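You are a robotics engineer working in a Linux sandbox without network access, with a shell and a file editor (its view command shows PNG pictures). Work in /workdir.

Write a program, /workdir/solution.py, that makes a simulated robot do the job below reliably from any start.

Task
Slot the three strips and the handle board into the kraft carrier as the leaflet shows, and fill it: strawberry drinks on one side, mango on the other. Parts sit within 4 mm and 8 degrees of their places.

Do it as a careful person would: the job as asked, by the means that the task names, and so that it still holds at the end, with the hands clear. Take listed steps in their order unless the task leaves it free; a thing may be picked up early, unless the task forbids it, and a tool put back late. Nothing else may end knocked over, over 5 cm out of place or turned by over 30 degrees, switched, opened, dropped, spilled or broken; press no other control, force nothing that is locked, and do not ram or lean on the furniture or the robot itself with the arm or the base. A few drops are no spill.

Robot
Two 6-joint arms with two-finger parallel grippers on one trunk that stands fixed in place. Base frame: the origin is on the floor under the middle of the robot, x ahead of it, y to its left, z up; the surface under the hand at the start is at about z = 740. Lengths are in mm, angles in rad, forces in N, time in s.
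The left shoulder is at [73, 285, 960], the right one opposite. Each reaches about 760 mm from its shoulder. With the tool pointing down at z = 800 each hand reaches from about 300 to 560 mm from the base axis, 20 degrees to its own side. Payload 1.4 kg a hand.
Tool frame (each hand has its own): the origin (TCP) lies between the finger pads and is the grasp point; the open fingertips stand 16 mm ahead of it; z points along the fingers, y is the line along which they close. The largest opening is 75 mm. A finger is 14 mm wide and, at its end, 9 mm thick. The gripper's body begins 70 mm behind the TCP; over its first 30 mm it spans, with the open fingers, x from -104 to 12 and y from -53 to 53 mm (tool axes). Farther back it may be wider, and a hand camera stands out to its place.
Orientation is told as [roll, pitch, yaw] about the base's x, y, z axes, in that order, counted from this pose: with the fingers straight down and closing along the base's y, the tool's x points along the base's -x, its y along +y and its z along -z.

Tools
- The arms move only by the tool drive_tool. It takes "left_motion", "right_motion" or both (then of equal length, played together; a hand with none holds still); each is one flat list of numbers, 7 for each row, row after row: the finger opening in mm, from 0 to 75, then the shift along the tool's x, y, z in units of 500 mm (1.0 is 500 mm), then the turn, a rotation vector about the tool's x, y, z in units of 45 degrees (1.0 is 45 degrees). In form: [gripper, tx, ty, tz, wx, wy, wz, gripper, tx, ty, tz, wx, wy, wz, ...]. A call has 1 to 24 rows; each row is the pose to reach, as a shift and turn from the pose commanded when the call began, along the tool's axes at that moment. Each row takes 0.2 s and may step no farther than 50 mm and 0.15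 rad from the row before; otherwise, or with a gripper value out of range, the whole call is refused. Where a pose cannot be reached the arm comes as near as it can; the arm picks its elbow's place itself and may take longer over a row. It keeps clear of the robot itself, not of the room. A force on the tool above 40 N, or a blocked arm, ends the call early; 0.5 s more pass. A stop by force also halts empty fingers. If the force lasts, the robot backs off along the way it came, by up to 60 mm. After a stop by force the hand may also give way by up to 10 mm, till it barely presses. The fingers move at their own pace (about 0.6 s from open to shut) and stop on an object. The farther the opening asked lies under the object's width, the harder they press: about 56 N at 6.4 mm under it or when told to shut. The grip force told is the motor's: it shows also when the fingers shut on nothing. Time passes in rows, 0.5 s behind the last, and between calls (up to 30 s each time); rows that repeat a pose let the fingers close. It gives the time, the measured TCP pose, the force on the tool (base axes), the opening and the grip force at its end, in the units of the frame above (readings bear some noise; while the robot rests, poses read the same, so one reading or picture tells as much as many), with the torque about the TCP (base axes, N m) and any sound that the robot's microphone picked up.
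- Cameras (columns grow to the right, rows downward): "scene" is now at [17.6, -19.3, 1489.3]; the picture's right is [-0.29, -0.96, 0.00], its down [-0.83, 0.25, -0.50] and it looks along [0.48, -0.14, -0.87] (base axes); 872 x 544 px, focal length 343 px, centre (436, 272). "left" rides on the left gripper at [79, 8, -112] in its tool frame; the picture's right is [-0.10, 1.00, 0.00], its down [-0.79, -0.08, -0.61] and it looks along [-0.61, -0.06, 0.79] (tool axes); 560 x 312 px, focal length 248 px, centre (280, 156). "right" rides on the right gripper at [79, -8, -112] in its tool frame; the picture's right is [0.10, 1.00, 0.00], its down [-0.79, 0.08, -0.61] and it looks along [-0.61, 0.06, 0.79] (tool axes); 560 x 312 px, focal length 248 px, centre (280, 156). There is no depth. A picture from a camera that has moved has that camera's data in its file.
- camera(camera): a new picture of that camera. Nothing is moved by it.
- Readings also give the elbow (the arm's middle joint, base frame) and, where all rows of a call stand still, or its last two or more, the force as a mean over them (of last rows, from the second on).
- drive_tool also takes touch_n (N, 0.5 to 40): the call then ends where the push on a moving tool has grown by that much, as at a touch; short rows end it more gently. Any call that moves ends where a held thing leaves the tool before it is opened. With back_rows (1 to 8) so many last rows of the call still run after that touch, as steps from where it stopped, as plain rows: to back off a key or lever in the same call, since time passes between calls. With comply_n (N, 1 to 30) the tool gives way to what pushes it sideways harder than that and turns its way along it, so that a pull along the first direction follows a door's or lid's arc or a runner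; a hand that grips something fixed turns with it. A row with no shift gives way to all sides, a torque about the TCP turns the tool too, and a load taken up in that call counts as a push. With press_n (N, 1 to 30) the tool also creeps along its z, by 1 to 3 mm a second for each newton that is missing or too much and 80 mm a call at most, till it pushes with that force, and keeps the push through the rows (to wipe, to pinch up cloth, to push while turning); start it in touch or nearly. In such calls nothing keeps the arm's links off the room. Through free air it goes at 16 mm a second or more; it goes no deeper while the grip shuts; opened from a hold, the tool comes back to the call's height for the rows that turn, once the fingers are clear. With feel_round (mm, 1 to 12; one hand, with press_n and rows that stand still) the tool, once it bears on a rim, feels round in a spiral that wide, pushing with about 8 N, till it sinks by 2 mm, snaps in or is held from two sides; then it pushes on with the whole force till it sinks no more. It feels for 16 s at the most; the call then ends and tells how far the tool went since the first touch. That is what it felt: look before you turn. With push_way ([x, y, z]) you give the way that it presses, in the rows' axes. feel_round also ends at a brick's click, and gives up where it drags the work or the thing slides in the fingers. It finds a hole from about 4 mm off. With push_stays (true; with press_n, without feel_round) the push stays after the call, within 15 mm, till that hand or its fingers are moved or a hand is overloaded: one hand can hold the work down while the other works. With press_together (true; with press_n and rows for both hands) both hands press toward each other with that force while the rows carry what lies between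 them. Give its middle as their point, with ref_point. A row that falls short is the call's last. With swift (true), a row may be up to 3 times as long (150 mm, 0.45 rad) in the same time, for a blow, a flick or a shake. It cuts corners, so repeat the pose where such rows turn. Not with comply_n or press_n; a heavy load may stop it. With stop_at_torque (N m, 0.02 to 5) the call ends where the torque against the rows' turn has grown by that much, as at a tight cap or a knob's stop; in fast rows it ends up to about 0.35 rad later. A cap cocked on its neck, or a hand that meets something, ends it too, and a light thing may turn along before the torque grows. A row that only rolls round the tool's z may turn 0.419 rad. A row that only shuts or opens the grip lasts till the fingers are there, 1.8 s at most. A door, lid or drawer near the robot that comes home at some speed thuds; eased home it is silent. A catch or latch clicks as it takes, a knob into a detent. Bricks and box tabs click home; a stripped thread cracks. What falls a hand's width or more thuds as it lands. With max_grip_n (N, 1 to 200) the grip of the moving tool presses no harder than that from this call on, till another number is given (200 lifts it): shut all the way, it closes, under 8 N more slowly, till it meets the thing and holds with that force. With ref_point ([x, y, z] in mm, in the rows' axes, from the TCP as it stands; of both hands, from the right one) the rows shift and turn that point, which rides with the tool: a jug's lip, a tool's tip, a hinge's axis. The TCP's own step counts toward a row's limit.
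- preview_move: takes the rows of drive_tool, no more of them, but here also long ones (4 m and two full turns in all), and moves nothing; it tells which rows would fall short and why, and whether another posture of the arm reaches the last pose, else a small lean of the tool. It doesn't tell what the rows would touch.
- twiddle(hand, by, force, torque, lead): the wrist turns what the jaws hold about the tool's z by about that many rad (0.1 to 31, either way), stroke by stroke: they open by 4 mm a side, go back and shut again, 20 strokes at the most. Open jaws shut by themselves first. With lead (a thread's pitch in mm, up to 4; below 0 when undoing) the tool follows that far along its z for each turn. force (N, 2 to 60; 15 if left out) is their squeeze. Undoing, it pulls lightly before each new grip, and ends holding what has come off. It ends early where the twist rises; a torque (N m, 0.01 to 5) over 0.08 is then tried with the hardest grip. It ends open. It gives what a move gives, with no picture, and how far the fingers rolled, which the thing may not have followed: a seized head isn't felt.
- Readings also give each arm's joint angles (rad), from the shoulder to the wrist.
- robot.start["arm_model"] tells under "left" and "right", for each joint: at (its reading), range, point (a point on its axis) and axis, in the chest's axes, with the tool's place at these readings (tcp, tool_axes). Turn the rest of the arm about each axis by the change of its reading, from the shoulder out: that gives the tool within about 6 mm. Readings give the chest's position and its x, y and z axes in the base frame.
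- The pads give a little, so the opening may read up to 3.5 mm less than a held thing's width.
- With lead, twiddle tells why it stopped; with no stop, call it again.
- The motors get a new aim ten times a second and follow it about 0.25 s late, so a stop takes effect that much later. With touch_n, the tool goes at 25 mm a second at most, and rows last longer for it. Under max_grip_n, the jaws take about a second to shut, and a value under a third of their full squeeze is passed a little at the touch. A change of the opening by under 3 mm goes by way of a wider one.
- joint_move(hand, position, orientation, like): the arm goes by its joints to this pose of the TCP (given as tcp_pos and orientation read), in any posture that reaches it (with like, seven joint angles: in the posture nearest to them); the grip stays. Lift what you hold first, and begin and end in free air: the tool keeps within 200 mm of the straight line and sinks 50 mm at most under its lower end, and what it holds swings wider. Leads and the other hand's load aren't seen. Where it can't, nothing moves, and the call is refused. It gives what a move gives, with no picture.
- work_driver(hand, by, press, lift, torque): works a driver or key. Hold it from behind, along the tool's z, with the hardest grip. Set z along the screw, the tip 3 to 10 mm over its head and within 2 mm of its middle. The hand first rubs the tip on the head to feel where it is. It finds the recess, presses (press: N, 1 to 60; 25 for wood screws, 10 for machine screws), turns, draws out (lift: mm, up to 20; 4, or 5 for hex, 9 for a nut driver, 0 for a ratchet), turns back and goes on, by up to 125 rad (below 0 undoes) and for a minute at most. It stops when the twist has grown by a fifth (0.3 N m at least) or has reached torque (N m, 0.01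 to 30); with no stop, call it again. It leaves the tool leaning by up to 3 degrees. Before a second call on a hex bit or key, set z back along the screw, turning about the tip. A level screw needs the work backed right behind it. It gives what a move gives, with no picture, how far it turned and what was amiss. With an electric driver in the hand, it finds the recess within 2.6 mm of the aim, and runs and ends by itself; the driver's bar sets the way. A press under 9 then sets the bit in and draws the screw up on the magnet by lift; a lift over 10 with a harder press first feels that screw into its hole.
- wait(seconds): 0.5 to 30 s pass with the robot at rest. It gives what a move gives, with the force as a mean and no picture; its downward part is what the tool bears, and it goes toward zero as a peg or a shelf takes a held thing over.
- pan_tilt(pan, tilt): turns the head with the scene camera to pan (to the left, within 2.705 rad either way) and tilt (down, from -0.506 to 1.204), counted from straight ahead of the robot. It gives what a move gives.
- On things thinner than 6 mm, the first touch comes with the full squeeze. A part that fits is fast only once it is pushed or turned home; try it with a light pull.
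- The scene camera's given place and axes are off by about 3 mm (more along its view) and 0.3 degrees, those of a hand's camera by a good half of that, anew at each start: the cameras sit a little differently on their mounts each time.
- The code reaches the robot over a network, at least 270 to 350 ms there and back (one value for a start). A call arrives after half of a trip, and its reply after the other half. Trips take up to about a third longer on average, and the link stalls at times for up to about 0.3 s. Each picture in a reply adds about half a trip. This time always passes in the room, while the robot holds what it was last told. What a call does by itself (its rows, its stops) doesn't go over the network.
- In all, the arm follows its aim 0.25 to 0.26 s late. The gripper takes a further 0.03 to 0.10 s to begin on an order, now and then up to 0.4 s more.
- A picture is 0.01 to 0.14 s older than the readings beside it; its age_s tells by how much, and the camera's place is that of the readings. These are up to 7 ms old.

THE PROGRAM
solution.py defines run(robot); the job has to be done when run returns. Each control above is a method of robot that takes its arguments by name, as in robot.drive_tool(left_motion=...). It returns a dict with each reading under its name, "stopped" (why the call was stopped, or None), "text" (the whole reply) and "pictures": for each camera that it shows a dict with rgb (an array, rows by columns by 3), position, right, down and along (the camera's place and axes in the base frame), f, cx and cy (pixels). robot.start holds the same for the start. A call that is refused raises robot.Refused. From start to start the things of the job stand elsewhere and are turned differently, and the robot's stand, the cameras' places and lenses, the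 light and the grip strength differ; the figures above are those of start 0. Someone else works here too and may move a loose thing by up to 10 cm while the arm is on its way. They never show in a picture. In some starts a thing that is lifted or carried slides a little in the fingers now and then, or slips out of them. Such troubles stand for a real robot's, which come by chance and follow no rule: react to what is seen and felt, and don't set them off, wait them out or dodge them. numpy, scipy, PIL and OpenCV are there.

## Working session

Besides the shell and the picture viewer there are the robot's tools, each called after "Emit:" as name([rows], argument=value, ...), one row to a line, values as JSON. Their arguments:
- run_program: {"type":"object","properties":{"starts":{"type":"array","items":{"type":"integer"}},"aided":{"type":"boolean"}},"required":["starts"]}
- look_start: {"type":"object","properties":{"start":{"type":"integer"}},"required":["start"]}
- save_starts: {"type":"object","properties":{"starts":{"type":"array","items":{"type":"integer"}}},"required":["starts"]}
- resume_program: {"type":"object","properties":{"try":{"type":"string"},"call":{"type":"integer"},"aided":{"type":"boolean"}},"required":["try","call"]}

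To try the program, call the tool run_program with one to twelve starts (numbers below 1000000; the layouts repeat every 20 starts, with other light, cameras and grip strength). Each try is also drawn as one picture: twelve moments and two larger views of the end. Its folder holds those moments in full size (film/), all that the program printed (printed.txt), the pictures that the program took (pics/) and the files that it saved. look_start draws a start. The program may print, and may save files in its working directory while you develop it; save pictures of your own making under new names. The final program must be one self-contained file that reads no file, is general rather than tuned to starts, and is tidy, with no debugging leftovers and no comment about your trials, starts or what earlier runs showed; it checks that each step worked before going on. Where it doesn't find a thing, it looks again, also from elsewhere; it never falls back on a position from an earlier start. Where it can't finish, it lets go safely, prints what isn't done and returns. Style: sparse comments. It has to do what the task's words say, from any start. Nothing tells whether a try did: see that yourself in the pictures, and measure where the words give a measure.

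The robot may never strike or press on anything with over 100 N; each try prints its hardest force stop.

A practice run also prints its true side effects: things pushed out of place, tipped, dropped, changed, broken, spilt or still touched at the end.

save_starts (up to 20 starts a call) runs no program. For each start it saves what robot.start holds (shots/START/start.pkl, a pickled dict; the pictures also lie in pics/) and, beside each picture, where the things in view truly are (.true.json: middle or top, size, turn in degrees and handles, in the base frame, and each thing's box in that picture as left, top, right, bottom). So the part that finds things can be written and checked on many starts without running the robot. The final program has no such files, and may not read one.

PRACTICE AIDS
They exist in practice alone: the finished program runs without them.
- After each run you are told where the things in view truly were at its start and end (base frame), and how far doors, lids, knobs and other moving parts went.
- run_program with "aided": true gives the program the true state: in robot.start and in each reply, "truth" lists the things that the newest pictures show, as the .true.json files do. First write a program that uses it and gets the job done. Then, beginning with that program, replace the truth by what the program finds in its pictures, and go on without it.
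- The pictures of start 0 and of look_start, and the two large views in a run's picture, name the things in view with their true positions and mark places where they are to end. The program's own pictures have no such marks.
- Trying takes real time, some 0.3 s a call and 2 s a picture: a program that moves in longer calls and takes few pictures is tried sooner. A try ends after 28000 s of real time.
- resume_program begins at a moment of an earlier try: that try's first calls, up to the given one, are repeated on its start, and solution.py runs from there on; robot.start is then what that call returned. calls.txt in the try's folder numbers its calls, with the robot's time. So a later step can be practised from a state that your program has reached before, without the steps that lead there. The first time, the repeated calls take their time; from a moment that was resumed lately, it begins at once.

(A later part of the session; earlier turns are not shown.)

```bash
cd /workdir; cat src/world.py src/arm.py src/table.py
```

```text
class Belief:
    """A Kalman filter over everything that is uncertain: joints, camera mounts and the poses of things."""

    def __init__(self):
        self.x, self.P, self.bodies = np.zeros(STATES), np.zeros((STATES, STATES)), []
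        self.used = 0

    def reserve(self, sigma):
        block = np.arange(self.used, self.used + len(sigma))
        self.used += len(sigma)
        self.P[block, block] = np.square(sigma)
        return block

    def learn(self, J, info, pull, floor=0.0):
        """Takes in a measurement of J @ error, given in information form."""
        S = J @ self.P @ J.T + floor
        K = self.P @ J.T @ np.linalg.inv(np.eye(len(J)) + info @ S)
        self.x += K @ pull
        self.P -= K @ info @ J @ self.P
        self.P = (self.P + self.P.T) / 2
        for body in self.bodies:
            body.local = body.local @ step(self.x[body.block])
            self.x[body.block] = 0


def sigmas(x, y, z, roll, pitch, yaw):
    """Millimetres and degrees as one vector of mm and rad."""
    return np.r_[x, y, z, np.radians([roll, pitch, yaw])]


def carry(T):
    """Maps a small step of a frame to the step of a frame that rides on it at T."""
    A, Rt = np.zeros((6, 6)), T[:3, :3].T
    A[:3, :3] = A[3:, 3:] = Rt
    A[:3, 3:] = Rt @ np.cross(T[:3, 3], np.eye(3))
    return A


def spread_of(*sizes, about=np.eye(4)):
    """The covariance of a pose that is unsure by so many mm and degrees along and round the axes of about."""
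    A = carry(inverse(about)) * sigmas(*sizes)
    return A @ A.T


class Body:
    """An uncertain pose, on its own or riding on a parent (a hand or another body)."""

    def __init__(self, belief, shape=None):
        self.belief, self.shape, self.block = belief, shape, belief.reserve(np.zeros(6))
        self.parent, self.local, self.known = None, np.eye(4), False
        belief.bodies.append(self)

    @property
    def T(self):
        return self.parent.T @ self.local if self.parent else self.local

    def jacobian(self):
        J = carry(self.local) @ self.parent.jacobian() if self.parent else np.zeros((6, STATES))
        J[:, self.block] += np.eye(6)
        return J

    def against(self, other):
        return self.jacobian() - carry(inverse(other.T) @ self.T) @ other.jacobian()

    def put(self, T, spread, parent=None):
        self.parent, self.local, self.known = parent, T, True
        self.belief.P[self.block] = self.belief.P[:, self.block] = 0
        self.loosen(spread)

    def loosen(self, spread):
        self.belief.P[np.ix_(self.block, self.block)] += spread

    def hand_to(self, parent):
        F = np.eye(STATES)
        F[self.block] = self.against(parent) if parent else self.jacobian()
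        self.parent, self.local = parent, inverse(parent.T) @ self.T if parent else self.T
        self.belief.P = F @ self.belief.P @ F.T

    def tie(self, other, T, sigma):
        """Learns that this body is at T on the other one."""
        info = np.diag(1 / np.square(sigma))
        self.belief.learn(self.against(other), info, info @ unstep(inverse(self.T) @ other.T @ T))


class Arm:
    """One arm: where its hand truly is, and moves that make up for the friction in its joints."""
    OFFSET, PLAY = np.array([22, 18, 18, 32, 30, 50]) * 1e-3, np.array([2, 3, 3, 3, 3, 4]) * 1e-3
    GUARD = guard_balls()

    def __init__(self, robot, belief, hand):
        self.robot, self.belief, self.hand = robot, belief, hand
        self.side = 1 if hand == 'left' else -1
        self.chain, self.grip, self.ahead = Chain(robot.start, hand), 75.0, []
        self.load, self.span, self.setbacks = None, 0.0, 0
        self.rest = hand_pose((235, 410 * self.side, 985), .4 * self.side, .1)
        self.offset = belief.reserve(self.OFFSET)
        self.play, self.lash = belief.reserve(self.PLAY), belief.reserve([.003])[0]
        self.friction = np.ones(6)
        self.read, self.flank, self.cached = np.array(robot.start[hand + '_joint angles'])[self.chain.used], 0.0, None
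        self.note(robot.start)
        self.aim = self.read.copy()
        self.mount = inverse(self.chain.forward(self.read)) @ camera_pose(robot.start['pictures'][hand])
        self.camera, self.fingers = Body(belief), Body(belief)
        self.fingers.put(np.eye(4), 0, self)
        self.camera.put(self.mount, spread_of(1.5, 1.5, 1.8, .17, .17, .17), self)

    @property
    def q(self):
        x = self.belief.x
        return self.read + x[self.offset] + x[self.play] - np.eye(6)[0] * x[self.lash] * self.flank

    def bearing(self, T):
        return np.arctan2(*(T[:3, 3] - self.chain.points[0])[1::-1])

    def as_read(self, q):
        return np.asarray(q) - self.belief.x[self.offset]

    def frames(self):
        q = self.q
        if self.cached is None or (self.cached[0] != q).any():
            self.cached = q, [part[0] for part in self.chain.frames(q)]
        return self.cached[1]

    @property
    def T(self):
        return self.frames()[0]

    def jacobian(self):
        T, points, axes = self.frames()
        joints = np.vstack([(np.cross(axes, T[:3, 3] - points) @ T[:3, :3]).T, (axes @ T[:3, :3]).T])
        J = np.zeros((6, STATES))
        J[:, self.offset] = J[:, self.play] = joints
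        J[:, self.lash] = -joints[:, 0] * self.flank
        return J

    def bulk(self, q):
        """Balls (x, y, z, radius) round the links and the hand, for each posture."""
        T, points, _ = self.chain.frames(q)
        links = [points[:, i] + (points[:, i + 1] - points[:, i]) * t
                 for i, n in enumerate((1, 4, 4, 1, 1)) for t in np.arange(n) / n]
        hand = carried(T, hand_bulk(self.width))
        return np.concatenate([np.dstack([np.stack(links, 1), np.full((len(T), len(links)), 48)]), hand], 1)

    def unsettle(self, amount):
        """Forgets part of what is known of the joints' play."""
        keep, belief = np.exp(-.5 * amount ** 2), self.belief
        belief.x[self.play] *= keep
        belief.P[self.play] *= keep
        belief.P[:, self.play] *= keep
        belief.P[self.play, self.play] += (1 - keep ** 2) * self.PLAY ** 2

    def doubt(self, share):
        self.belief.P[self.offset, self.offset] += (share * self.OFFSET) ** 2

    def note_pose(self, T):
        read = self.chain.solve(T, self.read)[0][0]
        moved, self.read = read - self.read, read
        self.flank = np.clip(self.flank + moved[0] / .0035, -1, 1)
        self.unsettle(np.linalg.norm(moved) / .5 + min(.2, 40 * np.abs(moved).max()))

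    def note(self, reply):
        R = Rotation.from_euler('xyz', reply[self.hand + '_orientation']).as_matrix()
        self.note_pose(pose(reply[self.hand + '_tcp_pos'], R @ DOWN))
        self.width, self.lift = reply[self.hand + '_gripper_width'], reply[self.hand + '_wrist_force'][2]

    def leeway(self, q):
        """How much nearer to the robot's own body the hand may come, for each posture."""
        T, points, _ = self.chain.frames(self.as_read(q))
        balls = carried(T, self.GUARD)
        trunk = gap(TRUNK, np.eye(4), balls[..., :3].reshape(-1, 3)).reshape(len(T), -1)
        shoulder = np.linalg.norm(balls[..., :3] - points[:, 1:2], axis=2) - 42
        return (np.minimum(trunk, shoulder) - balls[..., 3]).min(1)

    def solve(self, goals):
        """True joint angles for the poses, and the room that is left to the joints' limits and the robot's body."""
        q, room = self.chain.solve(goals, offset=self.belief.x[self.offset])
        room[room > 0] = np.minimum(room[room > 0], (self.leeway(q)[room > 0] - 2) / 70)
        return q, room

    def send(self, aims, **options):
        """Commands rows of joint angles; returns whether they ran through."""
        for first in range(0, len(aims), 24):
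            part, back = aims[first:first + 24], inverse(self.chain.forward(self.aim))
            rows = [[self.grip, *unstep(back @ T) / np.repeat([500, np.pi / 4], 3)] for T in self.chain.frames(part)[0]]
            reply = self.robot.drive_tool(**{self.hand + '_motion': np.ravel(rows).tolist()}, **options)
            self.note(reply)
            self.aim = part[-1].copy()
            if reply['stopped'] or 'out of reach' in reply['text']:
                self.aim = self.read.copy()
                return False
        return True

    def paced(self, aims):
        """The same rows, with more put in wherever a step is too long for one row."""
        aims = np.vstack([self.aim, aims])
        T, out = self.chain.frames(aims)[0], []
        for a, b, A, B in zip(aims, aims[1:], T, T[1:]):
            d = unstep(inverse(A) @ B)
            n = int(max(np.linalg.norm(d[:3]) / 45, np.linalg.norm(d[3:]) / .14)) + 1
            out.append(np.linspace(a, b, n + 1)[1:])
        return np.vstack(out)

    def band(self, q):
        """How far each joint stays behind its aim; the shoulder's friction grows with the arm's reach."""
        T, points, _ = self.chain.frames(q)
        reach = np.linalg.norm((T[0, :3, 3] - 130 * T[0, :3, 2] - points[0, 1])[:2])
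        return self.friction * np.array([4, .039 * max(reach, 170), 7.3, 5, 7.5, 7.5]) * 1e-3

    def follow(self, path, free=True, **options):
        """Runs along true joint angles; each joint's aim leads it by its dead band."""
        start, lash, x = self.read, abs(self.belief.x[self.lash]), self.belief.x
        last, way, aims, band = self.q, np.zeros(6), [], self.band(path[-1])
        rest = start + np.clip(self.aim - start, -band, band)
        for q in path:
            moving = np.abs(q - last) > .0009
            last, way = np.where(moving, q, last), np.where(moving, np.sign(q - last), way)
            aim = last - x[self.offset] - x[self.play] + way * (band + np.eye(6)[0] * lash)
            aims.append(np.where(way == 0, rest, aim))
        if not self.send(self.paced(aims), **options):
            return False
        if free:
            lead = self.aim - self.read
            ran = (np.abs(self.read - start) > .003) & (way != 0)
            miss = np.where(ran, lead - way * band, lead - np.clip(lead, -1.3 * band, 1.3 * band))
            small = np.clip(miss, -.005, .005)
            self.aim -= miss - .7 * small
            self.friction = np.clip(self.friction + .06 * way * small * ran / band, .7, 1.5)
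        return True

    def slide(self, goal, pace=25.0, **options):
        """Moves the hand along a straight line, pace mm to the row."""
        T = self.T
        d = unstep(inverse(T) @ goal)
        rows = int(max(np.linalg.norm(d[:3]) / pace, np.linalg.norm(d[3:]) / .08)) + 1
        t = np.linspace(0, 1, rows + 1 + (rows > 1))[1:]
        poses = np.array([T @ step(d * s) for s in .5 * t + .25 * (1 - np.cos(np.pi * t))])
        return self.follow(self.chain.solve(poses, self.q)[0], **options)

    def miss(self, goal, point=(0, 0, 0), rise=1.0):
        """How far the point of the hand, and things 40 mm round it, are from the goal; height counts rise times."""
        shift = (apply(goal, point) - apply(self.T, point)) * (1, 1, rise)
        return np.hypot(np.linalg.norm(shift), 40 * np.linalg.norm(turn_vector(goal[:3, :3].T @ self.T[:3, :3])))

    def settle(self, goal, within, point=(0, 0, 0), rise=1.0):
        """Brings the hand to the goal as nearly as it goes; returns whether nothing held it up."""
        for _ in range(4):
            if self.miss(goal, point, rise) < within:
                break
            if not self.slide(goal) or self.lift > 4.5 and self.T[2, 3] > goal[2, 3] + 2.5:
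                return False
        return True

    def jaws(self, opening, **options):
        self.grip = float(opening)
        self.send(self.aim[None], **options)

    def holding(self):
        return max(self.span - 6, .45) < self.width < self.span + max(2.5, min(40 - self.span, self.span / 2))


class Station:
    """The robot and the things on its table: looking at them, and moving between them."""
    MARGIN = 18.0

    def __init__(self, robot):
        self.robot, self.belief, self.things = robot, Belief(), []
        self.arms = [Arm(robot, self.belief, hand) for hand in ('left', 'right')]
        self.head, self.head_given = Body(self.belief), camera_pose(robot.start['pictures']['scene'])
        self.head.put(self.head_given, spread_of(3, 3, 4, .35, .35, .35))
        self.random, self.clutter = np.random.default_rng(0), None

    def thing(self, shape):
        self.things.append(Body(self.belief, shape))
        return self.things[-1]

    def other(self, arm):
        return self.arms[arm is self.arms[0]]

    def standing(self, but=()):
        return [(TRUNK, np.eye(4))] + [(thing.shape, thing.T) for thing in self.things if thing.known and thing not in but]

    def look(self, arm=None, masked=True):
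        name = arm.hand if arm else 'scene'
        pic = self.robot.camera(camera=name)['pictures'][name]
        if arm:
            arm.note_pose(camera_pose(pic) @ inverse(arm.mount))
        else:
            self.head.local = camera_pose(pic) @ inverse(self.head_given) @ self.head.local
            self.head_given = camera_pose(pic)
        view = View(pic, arm.camera if arm else self.head)
        if masked:
            self.mask(view)
        return view

    def mask(self, view):
        view.T = view.camera.T
        for arm in self.arms:
            balls = () if view.camera is arm.camera else np.delete(arm.bulk(arm.q)[0], np.s_[11:-4], 0)
            view.cover([apply(arm.T, hull) for hull in hand_hulls(arm.width)], balls)

    def whole(self, body):
        """The shape of a body together with what stands in it, and these things."""
        inside = [thing for thing in self.things if thing.known and thing.parent is body]
        return Group([(body.shape, np.eye(4))] + [(thing.shape, thing.local) for thing in inside]), [body] + inside

    def fit(self, view, body, shape, but, extra=0.0):
        """The best fit within what is believed of the body's pose, widened by the covariance extra."""
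        view.T, J = view.camera.T, body.against(view.camera)
        root = np.linalg.cholesky(J @ self.belief.P @ J.T + extra + spread_of(.2, .2, .2, .1, .1, .1))
        return search(view, shape, body.T, root, self.standing(but))

    def measure(self, view, body, need=.45, jolt=None, shape=None, but=()):
        """Fits the body to the picture and learns from it; returns whether it was there (None if it can't tell).

        jolt is the covariance of a sudden shift, which is believed only where the picture speaks clearly for it.
        """
        shape, but = shape or body.shape, [body, *but]
        fit = self.fit(view, body, shape, but)
        if jolt is not None and fit.share < .8:
            wide = self.fit(view, body, shape, but, jolt)
            if wide.score > fit.score + 2 + .06 * wide.count and wide.share > need + .1:
                body.loosen(jolt)
                fit = wide
        if fit.count < 12 or fit.share < need:
            return False if fit.count >= 12 and fit.share < .8 * need else None
        middle = pose(shape.middle)
        if fit.rough:
            self.belief.learn(body.against(view.camera), fit.info, fit.pull, spread_of(1, 1, 1, .5, .5, .5, about=middle))
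            fit = self.fit(view, body, shape, but)
        if fit.share >= need:
            far = max(1, np.linalg.norm(apply(body.T, shape.middle) - view.T[:3, 3]) / 250)
            floor = spread_of(.15, .15, .2, .15, .15, .1, about=middle) * far ** 2
            self.belief.learn(body.against(view.camera), fit.info, fit.pull, floor)
        view.T = view.camera.T
        return True

    def locate(self, view, but=()):
        """Finds roughly where the camera is, from all that stands on the table taken as one rigid thing."""
        things = [thing for thing in self.things if thing.known and thing.shape is not LEAFLET and thing not in but
                  and thing.parent not in self.arms]
        anchor = min(things, key=lambda thing: np.linalg.norm(thing.T[:3, 3] - apply(view.T, Z * 200)))
        shape = Group([(thing.shape, inverse(anchor.T) @ thing.T) for thing in things])
        fit = self.fit(view, anchor, shape, things, spread_of(1, 1, 1, .3, .3, .3))
        if fit.share < .42 or fit.count < 80:
            return False
        self.belief.learn(anchor.against(view.camera), fit.info, fit.pull, spread_of(2, 2, 2, .6, .6, .6))
        view.T = view.camera.T
        return True

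    def clearance(self, arm, q, width=None, but=()):
        """For each posture, the room to the things, above all clutter, and to the other arm."""
        T, bulk = arm.chain.frames(q)[0], arm.bulk(q)
        balls = hand_balls(arm.grip if width is None else width)
        if arm.load and arm.load not in but:
            balls = np.vstack([balls, carried(arm.load.local[None], arm.load.shape.balls)[0]])
        balls = np.concatenate([carried(T, balls), bulk[:, 7:11]], 1)
        P, r = balls[..., :3].reshape(-1, 3), balls[..., 3].ravel()
        lowest = P[:, 2] - r
        room = np.minimum(lowest - TABLE, self.clutter.gap(P) - r) if self.clutter else lowest - TABLE
        for shape, at in self.standing([*but, arm.load]):
            near = np.abs(apply(inverse(at), P) - shape.box[0]) < shape.box[1] + r[:, None] + 30
            near = near[:, 0] & near[:, 1] & near[:, 2]
            room[near] = np.minimum(room[near], gap(shape, at, P[near]) - r[near])
        other = self.other(arm)
        mine, others = arm.bulk(arm.as_read(q)), other.bulk(other.as_read([other.q, *other.ahead])).reshape(1, -1, 4)
        arms = np.minimum(apart(mine[:, 3:], others) - 22, arm.leeway(q) + 8)
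        return np.c_[np.minimum(room.reshape(len(T), -1).min(1), 30), lowest.reshape(len(T), -1).min(1) - CLUTTER, arms]

    def route(self, arm, goal):
        """Joint angles on a free way to the posture goal, or None."""
        ends = np.array([arm.q, goal])
        poses, at_ends = arm.chain.frames(ends)[0], self.clearance(arm, ends)

        def slack(q):
            away = np.linalg.norm(arm.chain.frames(q)[0][:, None, :3, 3] - poses[:, :3, 3], axis=2)
            need = np.minimum((at_ends - 1.5 + .3 * away[..., None]).min(1), self.MARGIN)
            return (self.clearance(arm, q) - need).min(1)

        def leg(a, b):
            return np.linspace(a, b, int(np.abs((b - a) * (1.5, 1.5, 1.2, 1, 1, .6)).max() / .045) + 2)[1:]

        if slack(leg(*ends)).min() >= 0:
            return ends
        lifted, room = arm.solve(np.array([raised(T, h) for T in poses for h in (25, 50, 80, 120)]))
        around = ends[0] + self.random.random((240, 1)).round(1) * (ends[1] - ends[0])
        around[:120] = np.repeat(ends, 60, 0)
        around += self.random.normal(size=around.shape) * (.1, .2, .2, .2, .05, .05) * self.random.uniform(.2, 1.5, (240, 1))
        around = np.clip(around, arm.chain.low + .1, arm.chain.high - .1)
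        nodes = np.vstack([lifted[room > .02], around[around[:, 2] > .45]])
        nodes = np.vstack([ends, nodes[slack(nodes) > 1]])
        cost = np.linalg.norm((nodes[:, None] - nodes) * (1.5, 1.5, 1.2, .7, .7, .3), axis=2)
        queue, came = [(0, 0, 0, 0)], {}
        for _ in range(500):
            while queue and queue[0][2] in came:
                heapq.heappop(queue)
            if not queue:
                break
            _, spent, i, before = heapq.heappop(queue)
            if i and slack(leg(nodes[before], nodes[i])).min() < 0:
                continue
            came[i] = before
            if i == 1:
                way = [1]
                while way[0]:
                    way.insert(0, came[way[0]])
                return nodes[way]
            for j in range(len(nodes)):
                heapq.heappush(queue, (spent + cost[i, j] + 1.5 * cost[j, 1], spent + cost[i, j] + .05, j, i))
        return None

    def travel(self, arm, goal):
        q, room = arm.solve(goal)
        if room[0] < 0:
            raise Trouble(f'the {arm.hand} hand cannot reach {goal[:3, 3].round()}')
        if self.clearance(arm, q)[0, 2] < self.MARGIN:
            self.park(self.other(arm))
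        way = self.route(arm, q[0])
        if way is None and not self.parked(self.other(arm)) and goal is not arm.rest:
            self.park(self.other(arm))
            way = self.route(arm, q[0])
        if way is None:
            raise Trouble(f'the {arm.hand} arm finds no free way to {goal[:3, 3].round()}')
        rows = []
        for a, b in zip(way, way[1:]):
            t = np.linspace(0, 1, int(np.abs((b - a) * (1.4, 1.4, 1.2, 1, 1, .8)).max() / .085) + 3)[1:, None]
            rows.append(a + (b - a) * (.4 * t + .3 * (1 - np.cos(np.pi * t))))
        if not arm.follow(np.vstack(rows)):
            self.check_load(arm)
            raise Trouble(f'the {arm.hand} arm was stopped on its way')
        self.check_load(arm)

    def check_load(self, arm):
        if arm.load and not arm.holding():
            raise Trouble('a part slipped out of the fingers')

    def parked(self, arm):
        return arm.miss(arm.rest) < 50

    def park(self, arm):
        if not self.parked(arm):
            self.travel(arm, arm.rest)

    def headroom(self, arm, T, low, high):
        """The greatest height between low and high up to which the hand can rise straight from T."""
        heights = np.linspace(low, high, 8)
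        reachable = np.cumprod(arm.solve(np.array([raised(T, h) for h in heights]))[1] > .025)
        return heights[max(reachable.sum() - 1, 0)]

    def lookouts(self, arm, points, distances, margin, stay):
        """Random free poses of the hand from which the points lie in its camera's field."""
        n, middle = 1500, points.mean(0)
        draw = lambda low, high: self.random.uniform(low, high, n)
        bearing = arm.bearing(pose(middle))
        poses = np.tile(np.eye(4), (n, 1, 1))
        poses[:, :3, :3] = Rotation.from_euler('ZYX', np.c_[bearing + draw(-1.6, 1.6), draw(-.9, .1), draw(-.35, .35)]).as_matrix() @ DOWN
        view = View(self.robot.start['pictures'][arm.hand], arm.camera)
        view.cover([apply(arm.T, hull) for hull in hand_hulls(arm.width)], rim=6)
        view.T = arm.camera.local
        aims = view.T[:3, 3] + view.rays(np.c_[draw(90, 470), draw(50, 180)]) * draw(*distances)[:, None]
        poses[:, :3, 3] = middle - (poses[:, :3, :3] @ aims[..., None])[..., 0]
        if stay:
            poses[0] = arm.T
        U = view.pixels((points - poses[:, None, :3, 3]) @ poses[:, :3, :3])
        poses = poses[(view.open_at(U).mean(1) > .7) & ((U > 8) & (U < view.size - 8)).all((1, 2))
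                      & (poses[:, 2, 3] > CLUTTER + 25)]
        if len(poses):
            q, room = arm.solve(poses)
            poses, q = poses[room > .12], q[room > .12]
        return list(poses[(self.clearance(arm, q) > (margin, 20, self.MARGIN + 4)).all(1)]) if len(poses) else []

    def viewpoint(self, arm, points, worth, distances, margin=25.0, stay=True):
        """A free pose from which the hand's camera sees the points, the best by worth(view)."""
        poses, view = [], View(self.robot.start['pictures'][arm.hand], arm.camera)
        for _ in range(5):
            if len(poses) < 30:
                poses += self.lookouts(arm, points, distances, margin, stay)
        best = None
        for T in poses[:60]:
            view.T, view.free = T @ arm.camera.local, np.ones_like(view.free)
            other = self.other(arm)
            view.cover([apply(at, hull) for at, width in ((T, arm.width), (other.T, other.width))
                        for hull in hand_hulls(width)], np.delete(other.bulk(other.q)[0], np.s_[11:-4], 0))
            value = worth(view) + .4 * (arm.miss(T) < 1)
            if best is None or value > best[0]:
                best = value, T

    def sharpness(self, view, body, alike=()):
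        """How well a picture from there would fix the body's pose; edges in front of alike things count little."""
        mid, half = view.marks(body.shape, body.T, self.standing([body]), 10.0)
        U, _, normals = view.normals(body.T, mid, half)
        J = view.jacobian(body.T, mid, normals) @ carry(pose(-body.shape.middle)) / np.repeat([1, body.shape.radius / 2], 3)
        J[hidden(view.T[:3, 3], view.on_level(U, TABLE), alike)] *= .5
        return -np.log(np.trace(np.linalg.inv(J.T @ J + np.eye(6) / 9)))
```

```bash
cd /workdir; cat src/find.py
```

```text
def grid(low, high, spacing):
    return np.stack(np.meshgrid(*(np.arange(a, b + 1, spacing) for a, b in zip(low, high))), -1).reshape(-1, 2)


def lookup(view, image, P, unseen=0):
    """The image's values where the points show; unseen where the robot or the picture's border hides them."""
    U = view.pixels(P)
    I = np.clip(np.rint(U), 0, view.size - 1).astype(int)
    return np.where(view.open_at(U), image[I[..., 1], I[..., 0]], unseen)


def on_table(spots, height=0.0):
    return np.c_[spots, np.full(len(spots), TABLE + height)]


def loose_root(shift=4.0, angle=3.0):
    return np.diag(sigmas(shift, shift, 2, .4, .4, angle))


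def edge_values(view, maps, C, H):
    """For marks with middles C and half spans H in the camera's frame: the maps' values there, and their sizes."""
    U = C[..., :2] / np.maximum(C[..., 2:], 1)
    t = H[..., :2] - U * H[..., 2:]
    kind = np.rint(np.arctan2(t[..., 0], -t[..., 1]) / np.pi * 12).astype(int) % 12
    I = np.clip(np.rint(U * view.f + view.c), 0, view.size - 1).astype(int)
    return maps[kind, I[..., 1], I[..., 0]] * ((I > 0) & (I < view.size - 1)).all(-1), np.hypot(t[..., 0], t[..., 1])


def outline(shape, eye):
    """Marks on those edges of the shape that are seen from the eye."""
    edges = shape.edges(eye)
    mid, half = pieces(edges, np.linalg.norm(edges[:, 1] - edges[:, 0], axis=1) / shape.radius * 5)
    seen = ~shape.hides(eye, mid)
    return mid[seen], half[seen]


def sweep(view, shape, spots, yaws, others=(), tries=6):
    """Tries a shape standing at every spot and heading; returns the best fits, the best first."""
    if not len(spots):
        return []
    maps, back, scores = view.slopes * view.free, inverse(view.T), []
    for yaw in yaws:
        T = flat(*spots.mean(0), yaw)
        mid, half = (P @ (back @ T)[:3, :3].T for P in outline(shape, apply(inverse(T), view.T[:3, 3])))
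        C = (apply(back, on_table(spots))[:, None] + mid).astype(np.float32)
        scores.append(edge_values(view, maps, C, half)[0].mean(1))
    scores, fits = np.array(scores), []
    for _ in range(tries):
        k, i = np.unravel_index(scores.argmax(), scores.shape)
        scores[np.ix_(np.abs(wrap(yaws - yaws[k], np.pi)) < .15, np.linalg.norm(spots - spots[i], axis=1) < shape.radius / 8)] = -1
        T = flat(*spots[i], yaws[k])
        fits.append(refine(view, shape, T, T, loose_root(), others, (4, 3, 2)))
    return sorted(fits, key=lambda fit: -fit.score)


def table_top(view):
    """The mask of the table top, with what stands on it."""
    green = cv2.morphologyEx((view.tints['table'] > .5).astype(np.uint8), cv2.MORPH_OPEN, np.ones((5, 5)))
    return cv2.fillConvexPoly(green, cv2.convexHull(cv2.findNonZero(green)), 1) if green.any() else green


def open_spots(view, low, high, spacing, others):
    """Spots on the table top that no leaflet hides and no other thing stands on."""
    spots = grid(low, high, spacing)
    spots = spots[lookup(view, table_top(view), on_table(spots)) > 0]
    spots = spots[~hidden(view.T[:3, 3], on_table(spots, 30), [other for other in others if other[0] is LEAFLET])]
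    for shape, T in others:
        if len(shape.slabs):
            spots = spots[gap(shape, T, on_table(spots, 10)) > 10]
    return spots


def find_brown(view, shape, low, high, yaw, others=()):
    """The carrier, the rack or the stand, with what stands in it; yaw is a guess, good to a quarter turn."""
    spots, brown = open_spots(view, low, high, 4.0, others), view.tints['brown']
    width = np.abs(shape.lines[..., :2]).max((0, 1)).min() * .6
    around = np.c_[grid((-width, -width), (width, width), width), np.full(9, 18)]
    spots = spots[lookup(view, brown, on_table(spots)[:, None] + around).mean(1) > .7]
    fits = sweep(view, shape, spots, yaw + np.radians(np.arange(-90, 90, 3.0)), others)
    return fits[0] if fits else Fit(np.eye(4))


def find_leaflets(view):
    """The job's leaflet, and the next one to its right."""
    yaws, found = np.radians(np.arange(-96, -83, 1.0)), []
    spots = grid((400, -300), (720, 300), 4.0)
    green, along = view.tints['table'], np.linspace(-200, 200, 15)[:, None] * Y
    for _ in range(2):
        foot = on_table(spots)[:, None] + along
        fits = sweep(view, LEAFLET, spots[lookup(view, green, foot + (22, 0, 25)).mean(1) < .05], yaws, tries=6)
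        if not fits or fits[0].share < .4:
            break
        found.append(fits[0])
        spots = fits[0].T[:2, 3] + grid((-40, -620), (40, -470), 4.0)
    return found


CAP_TOP = np.array([(0, 0, 84), (7, 0, 84), (-7, 0, 84), (0, 7, 84), (0, -7, 84)], float)


def capped(view, flavour, T, others=()):
    """Whether the cap of a bottle at T has its colour, as far as the others don't hide it."""
    P = apply(T, CAP_TOP)
    return np.maximum(lookup(view, view.tints[flavour], P), hidden(view.T[:3, 3], P, others)).mean() > .6


def find_bottles(view, others):
    """Standing bottles, as (flavour, fit), the surest first."""
    spots, colours, found = open_spots(view, NEAR, FAR, 2.5, others), view.tints, []
    if not len(spots):
        return []
    base = on_table(spots)
    toward = unit((view.T[:3, 3] - base) * (1, 1, 0))
    for flavour in FLAVOURS:
        cap = lookup(view, colours[flavour], base[:, None] + CAP_TOP).mean(1)
        shoulder = lookup(view, colours[flavour], base + 17.5 * toward + Z * 63)
        label = lookup(view, cv2.blur(colours[flavour], (3, 3)), base + 19 * toward + Z * 46)
        score = cap - .3 * shoulder + .2 * label - (cap < .6)
        for _ in range(24):
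            i = score.argmax()
            if score[i] < .5:
                break
            score[np.linalg.norm(spots - spots[i], axis=1) < 12] = -1
            T = flat(*spots[i], 0)
            fit = refine(view, BOTTLE, T, T, loose_root(3, .01), others, (3, 2))
            if capped(view, flavour, fit.T):
                found.append((flavour, fit))
    single = []
    for flavour, fit in sorted(found, key=lambda f: -f[1].score):
        if all(np.linalg.norm(fit.T[:2, 3] - other.T[:2, 3]) > 33 for _, other in single):
            single.append((flavour, fit))
    return single


def silhouettes(view, things):
    """The mask of the pixels that the things cover."""
    mask = np.zeros_like(view.free)
    for shape, T in things:
        if shape is not TRUNK and apply(inverse(view.T) @ T, shape.skin)[:, 2].min() > 15:
            cv2.fillConvexPoly(mask, cv2.convexHull(np.rint(view.pixels(apply(T, shape.skin))).astype(np.int32)), 1)
    return mask


class Clutter:
    """Where the table holds something other than the known things, by a picture from the head."""
    LOW, HIGH, PITCH = np.array([170, -700]), np.array([720, 450]), 5

    def __init__(self, view, things):
        spots = on_table(grid(self.LOW, self.HIGH, self.PITCH))
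        foreign = table_top(view) * (view.tints['table'] < .15) * (1 - silhouettes(view, things))
        cells = lookup(view, foreign, spots, 1) * ~hidden(view.T[:3, 3], spots, things[:1])
        cells = cells.reshape((self.HIGH - self.LOW)[::-1] // self.PITCH + 1).astype(np.uint8)
        cells = cv2.morphologyEx(cells, cv2.MORPH_OPEN, np.ones((3, 3)))
        self.distances = cv2.distanceTransform(1 - cells, cv2.DIST_L2, 5) * self.PITCH

    def gap(self, P):
        I = np.rint((np.clip(P[:, :2], self.LOW, self.HIGH) - self.LOW) / self.PITCH).astype(int)
        return np.hypot(self.distances[I[:, 1], I[:, 0]], np.maximum(P[:, 2] - CLUTTER, 0))


class Traces:
    """The edges and colours in a picture that could come from a missing part rather than from the other things."""

    def __init__(self, view, shape, tint, others):
        self.sharp, self.view = view, view.halved() if view.T[2, 3] < TABLE + 450 else view
        self.shape, self.others, view = shape, others, self.view
        self.known = np.zeros(view.free.shape, np.float32)
        for k, (other, T) in enumerate(others):
            mid, half = view.marks(other, T, others[:k] + others[k + 1:])
            ends = view.pixels(apply(T, np.stack([mid - 1.25 * half, mid + 1.25 * half], 1)))
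            cv2.polylines(self.known, list(np.rint(ends).astype(np.int32)), False, 1, 2)
        self.edges = view.slopes * view.free * (1 - .7 * self.known)
        alike = [other for other in others if other[0] is BOTTLE or shape is not BOTTLE]
        self.tinted = view.tints[tint] * view.free * (1 - .5 * silhouettes(view, alike))
        self.pale = (1 - view.tints[tint]) * (1 - view.tints['table'])
        self.marks = outline(shape, shape.middle + Y * 400)

    def in_reach(self, P):
        leaflets = [other for other in self.others if other[0] is LEAFLET]
        return ((P[:, :2] > NEAR) & (P[:, :2] < FAR)).all(1) & ~hidden(self.view.T[:3, 3], P, leaflets)

    def scattered(self, count, random, propped):
        """Random middles and turns, flat on the table or propped; each middle is on the ray of a tinted pixel."""
        view, shape, U = self.view, self.shape, np.argwhere(self.tinted > .25)[:, ::-1]
        weights = self.in_reach(view.on_level(U, TABLE + 20)) * self.tinted[U[:, 1], U[:, 0]].astype(float) ** 2
        if not weights.any():
            return None
        U = random.choice(U, count, p=weights / weights.sum()) + random.normal(0, 1.2, (count, 2))
        sometimes = lambda share, low, high: random.uniform(low, high, count) * (random.random(count) < share) * propped
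        on_edge = random.integers(4, size=count) * np.pi / 2 + sometimes(.4, -.8, .8)
        R = Rotation.from_euler('ZXZ', np.c_[random.uniform(0, 2 * np.pi, count), sometimes(.85, -1.5, 1.5), on_edge])
        R = R.as_matrix() @ turn(X * np.pi / 2)
        return view.on_level(U, TABLE + shape.depth(R) + R[:, 2] @ shape.middle + sometimes(.6, 0, 60)), R

    @cached_property
    def corners(self):
        """Where two unexplained straight edges meet round a tinted wedge: the rays there and to their far ends."""
        view, tone = self.sharp, cv2.GaussianBlur(self.sharp.tone, (0, 0), .7)
        detector = cv2.createLineSegmentDetector(cv2.LSD_REFINE_STD, 1.0, .6, 1.0)
        lines = [detector.detect(np.clip(image, 0, 255).astype(np.uint8))[0]
                 for image in (.75 * tone.mean(2), 128 + 1.2 * (tone[..., 0] - tone[..., 2]))]
        lines = np.vstack([np.zeros((0, 2, 2))] + [found.reshape(-1, 2, 2) for found in lines if found is not None])
        at = lambda image, U: lookup(self.view, image, view.T[:3, 3] + 100 * view.rays(U))
        fresh = np.mean([at(1 - self.known, lines[:, 0] + t * (lines[:, 1] - lines[:, 0])) for t in (.1, .3, .5, .7, .9)], 0)
        size = np.linalg.norm(lines[:, 1] - lines[:, 0], axis=1) * fresh
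        keep = (size > 5) & self.in_reach(view.on_level(lines.mean(1), TABLE + 50))
        lines, size = np.vstack([lines[keep], lines[keep, ::-1]]), np.tile(np.minimum(size[keep], 40), 2)
        i, j = np.nonzero(np.linalg.norm(lines[:, None, 0] - lines[:, 0], axis=2) < 30)
        way, cross = unit(lines[:, 1] - lines[:, 0]), lambda a, b: a[:, 0] * b[:, 1] - a[:, 1] * b[:, 0]
        sine, shift = cross(way[i], way[j]), lines[j, 0] - lines[i, 0]
        back = np.c_[cross(way[j], shift), cross(way[i], shift)] / np.maximum(sine, .3)[:, None]
        U = lines[i, 0] - back[:, :1] * way[i]
        weights = (sine > .3) * (back > -3).all(1) * size[i] * size[j] * np.exp(-np.abs(back).sum(1) / 8)
        weights *= at(self.tinted, U + 5 * (way[i] + way[j])) > .2
        return np.stack([view.rays(end) for end in (U, lines[i, 1], lines[j, 1])], 1), weights

    def cornered(self, count, random):
        """Random middles and turns of a card that has one of its corners at a corner of the picture."""
        rays, weights = self.corners
        if not weights.any():
            return None
        rays, coin = random.choice(rays, count, p=weights / weights.sum()), lambda: random.random((count, 1)) < .5
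        ray, ends = rays[:, 0], np.where(coin()[..., None], rays[:, 1:], rays[:, :0:-1]).transpose(1, 0, 2)
        first, second = unit(ends - ray * (ends * ray).sum(2, keepdims=True))
        slope = np.tan(random.uniform(-1.35, 1.35, (count, 1)))
        first, second = unit(first + slope * ray), unit(second - (first * second).sum(1, keepdims=True) / slope * ray)
        swap, top = coin(), coin()
        x, z = np.where(swap, first, second), np.where(swap, second, first) * np.where(top, -1, 1)
        height = TABLE + random.uniform(0, 60 + self.shape.radius, (count, 1)) * random.random((count, 1)) ** .5
        corner = self.view.T[:3, 3] + ray * (height - self.view.T[2, 3]) / np.minimum(ray[:, 2:], -.1)
        middles = corner + self.shape.lines[..., 0].max() * x + (self.shape.middle[2] - 54 * top) * z
        return middles, np.stack([x, np.cross(z, x), z], 2)

    def facing(self, middles, R):
        """The turns, a bottle's with y toward the camera, and how squarely each shows its side."""
        toward = unit(self.view.T[:3, 3] - middles)
        if self.shape is not BOTTLE:
            return R, np.minimum(.4 + 1.5 * np.abs((toward * R[:, :, 1]).sum(1)), 1)
        x = np.cross(toward, R[:, :, 2])
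        return np.stack([unit(x), np.cross(R[:, :, 2], unit(x)), R[:, :, 2]], 2), np.linalg.norm(x, axis=1)

    def colour(self, middles, R):
        R = self.facing(middles, R)[0].transpose(0, 2, 1)
        mean = lambda image, P: lookup(self.view, image, middles[:, None] + (np.array(P) - self.shape.middle) @ R).mean(1)
        if self.shape is not BOTTLE:
            end = self.shape.lines[..., 0].max() - 9
            return mean(self.tinted, [(x, 0, z) for x in (-end, -12, 12, end) for z in (9, 27, 45)])
        tinted = mean(self.tinted, [(0, 19, 25), (0, 19, 50), (-13, 13, 38), (13, 13, 38), (0, 11, 82)])
        return tinted * (.3 + mean(self.pale, [(-9, 16, 9), (9, 16, 9), (-7, 15, 64), (7, 15, 64)]))

    def likeness(self, middles, R):
        """How well the picture agrees with the part in each of these poses."""
        view, (mid, half), (turned, side) = self.view, self.marks, self.facing(middles, R)
        turned = (turned.transpose(0, 2, 1) @ view.T[:3, :3]).astype(np.float32)
        C = apply(inverse(view.T), middles).astype(np.float32)[:, None] + (mid - self.shape.middle).astype(np.float32) @ turned
        values, sizes = edge_values(view, self.edges, C, half.astype(np.float32) @ turned)
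        return (values * sizes).sum(1) * side * (.2 + self.colour(middles, R))


def unrest(shape, others, middles, R):
    """By how many mm each pose cuts into the table or a thing, or is off the table with nothing to lean on."""
    balls = shape.balls[::1 if shape is BOTTLE else 2]
    P = (middles[:, None] + (balls[:, :3] - shape.middle) @ R.transpose(0, 2, 1)).reshape(-1, 3)
    room = np.full(len(P), 30.0)
    for other, T in others:
        near = np.abs(apply(inverse(T), P) - other.box[0]) < other.box[1] + 30
        near = near[:, 0] & near[:, 1] & near[:, 2]
        room[near] = np.minimum(room[near], gap(other, T, P[near]))
    room = room.reshape(len(middles), -1)
    inside, room = 1.5 * np.maximum((room == 0).sum(1) - 4, 0), room.min(1) - balls[0, 3]
    height = middles[:, 2] - R[:, 2] @ shape.middle - shape.depth(R) - TABLE
    slant = 30 * (np.abs(R[:, 2, 2]) if shape is BOTTLE else np.hypot(R[:, 0, 1], R[:, 1, 1]))
    loose = np.minimum(np.abs(height) + slant, room)
    return np.maximum(-height - 2, 0) + np.maximum(-room - 5, 0) + inside + np.maximum(loose - 4, 0)


def likely_poses(traces, random):
    """Poses of the missing part over the table top that suit all the pictures, each from another hill of the score."""
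    shape, others, overview, found = traces[0].shape, traces[0].others, traces[0].view, []
    top = table_top(overview)

    def score(p, R):
        there = lookup(overview, top, on_table(p[:, :2]), 1) * traces[0].in_reach(p)
        return there * sum(each.likeness(p, R) for each in traces[:1] + traces[1:][-2:]) * np.exp(-.04 * unrest(shape, others, p, R))

    for each in traces[:1] + traces[1:][-2:]:
        batches = [each.scattered(30000, random, False)]
        batches += [each.scattered(30000, random, True) if shape is BOTTLE else each.cornered(30000, random) for _ in range(2)]
        for p, R in filter(None, batches):
            keep = np.argsort(-each.colour(p, R))[:5000 if shape is BOTTLE else 15000]
            keep = keep[np.argsort(-each.likeness(p[keep], R[keep]))[:2000]]
            keep = keep[np.argsort(-score(p[keep], R[keep]))[:30]]
            found += zip(p[keep], R[keep])
    if not found:
        return []
    p, R = map(np.array, zip(*found))
    for sigma in np.geomspace(3.5, .8, 7):
        steps = random.normal(0, sigma, (len(p), 30, 6)) * (np.arange(30) > 0)[:, None]
        p = (p[:, None] + steps[..., :3]).reshape(-1, 3)
        R = (turn(steps[..., 3:].reshape(-1, 3) / shape.radius).reshape(-1, 30, 3, 3) @ R[:, None]).reshape(-1, 3, 3)
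        values = score(p, R)
        best = values.reshape(-1, 30).argmax(1) + np.arange(0, len(p), 30)
        p, R, values = p[best], R[best], values[best]
    poses = []
    while len(poses) < 12 and values.max() > 0:
        i = values.argmax()
        poses.append(pose(p[i] - R[i] @ shape.middle, R[i]))
        values[(np.linalg.norm(p - p[i], axis=1) < 12) & (R[:, :, 2] @ R[i, :, 2] > .92)] = 0
    return poses


def find_fallen(views, shape, tint, others, guesses, random):
    """A part in whatever pose suits all the views best; returns its fit to the last of them."""
    root = carry(pose(-shape.middle)) * sigmas(1.5, 1.5, 1.5, 2, 2, 2)
    tints = [cv2.dilate(view.tints[tint], np.ones((5, 5))) for view in views]

    def judged(T):
        total = 0
        for view in views:
            fit = refine(view, shape, T, T, root, others, (3, 2))
            T, total = fit.T, total + fit.score * (fit.count > 0)
        spot = apply(T, CAP_TOP if shape is BOTTLE and T[2, 2] > .9 else [shape.middle])
        tinted = max(lookup(view, image, spot).mean() for view, image in zip(views, tints))
        strain = unrest(shape, others, apply(T, [shape.middle]), T[None, :3, :3])[0]
        if tinted < .6 or strain > (9 if len(views) > 1 else 20):
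            return -1e3, Fit(T)
        return total - strain - .12 * (T[2, 3] - shape.depth(T[None, :3, :3])[0] - TABLE), fit

    poses = [*guesses, *likely_poses([Traces(view, shape, tint, others) for view in views], random)]
    results = sorted(map(judged, poses), key=lambda result: -result[0])[:3]
    reverse = pose(shape.middle, turn(Y * np.pi)) @ pose(-shape.middle)
    results += [judged(T) for _, fit in results for T in (fit.T, fit.T @ reverse)]
    return max(results, key=lambda result: result[0], default=(0, Fit(np.eye(4))))[1]
```

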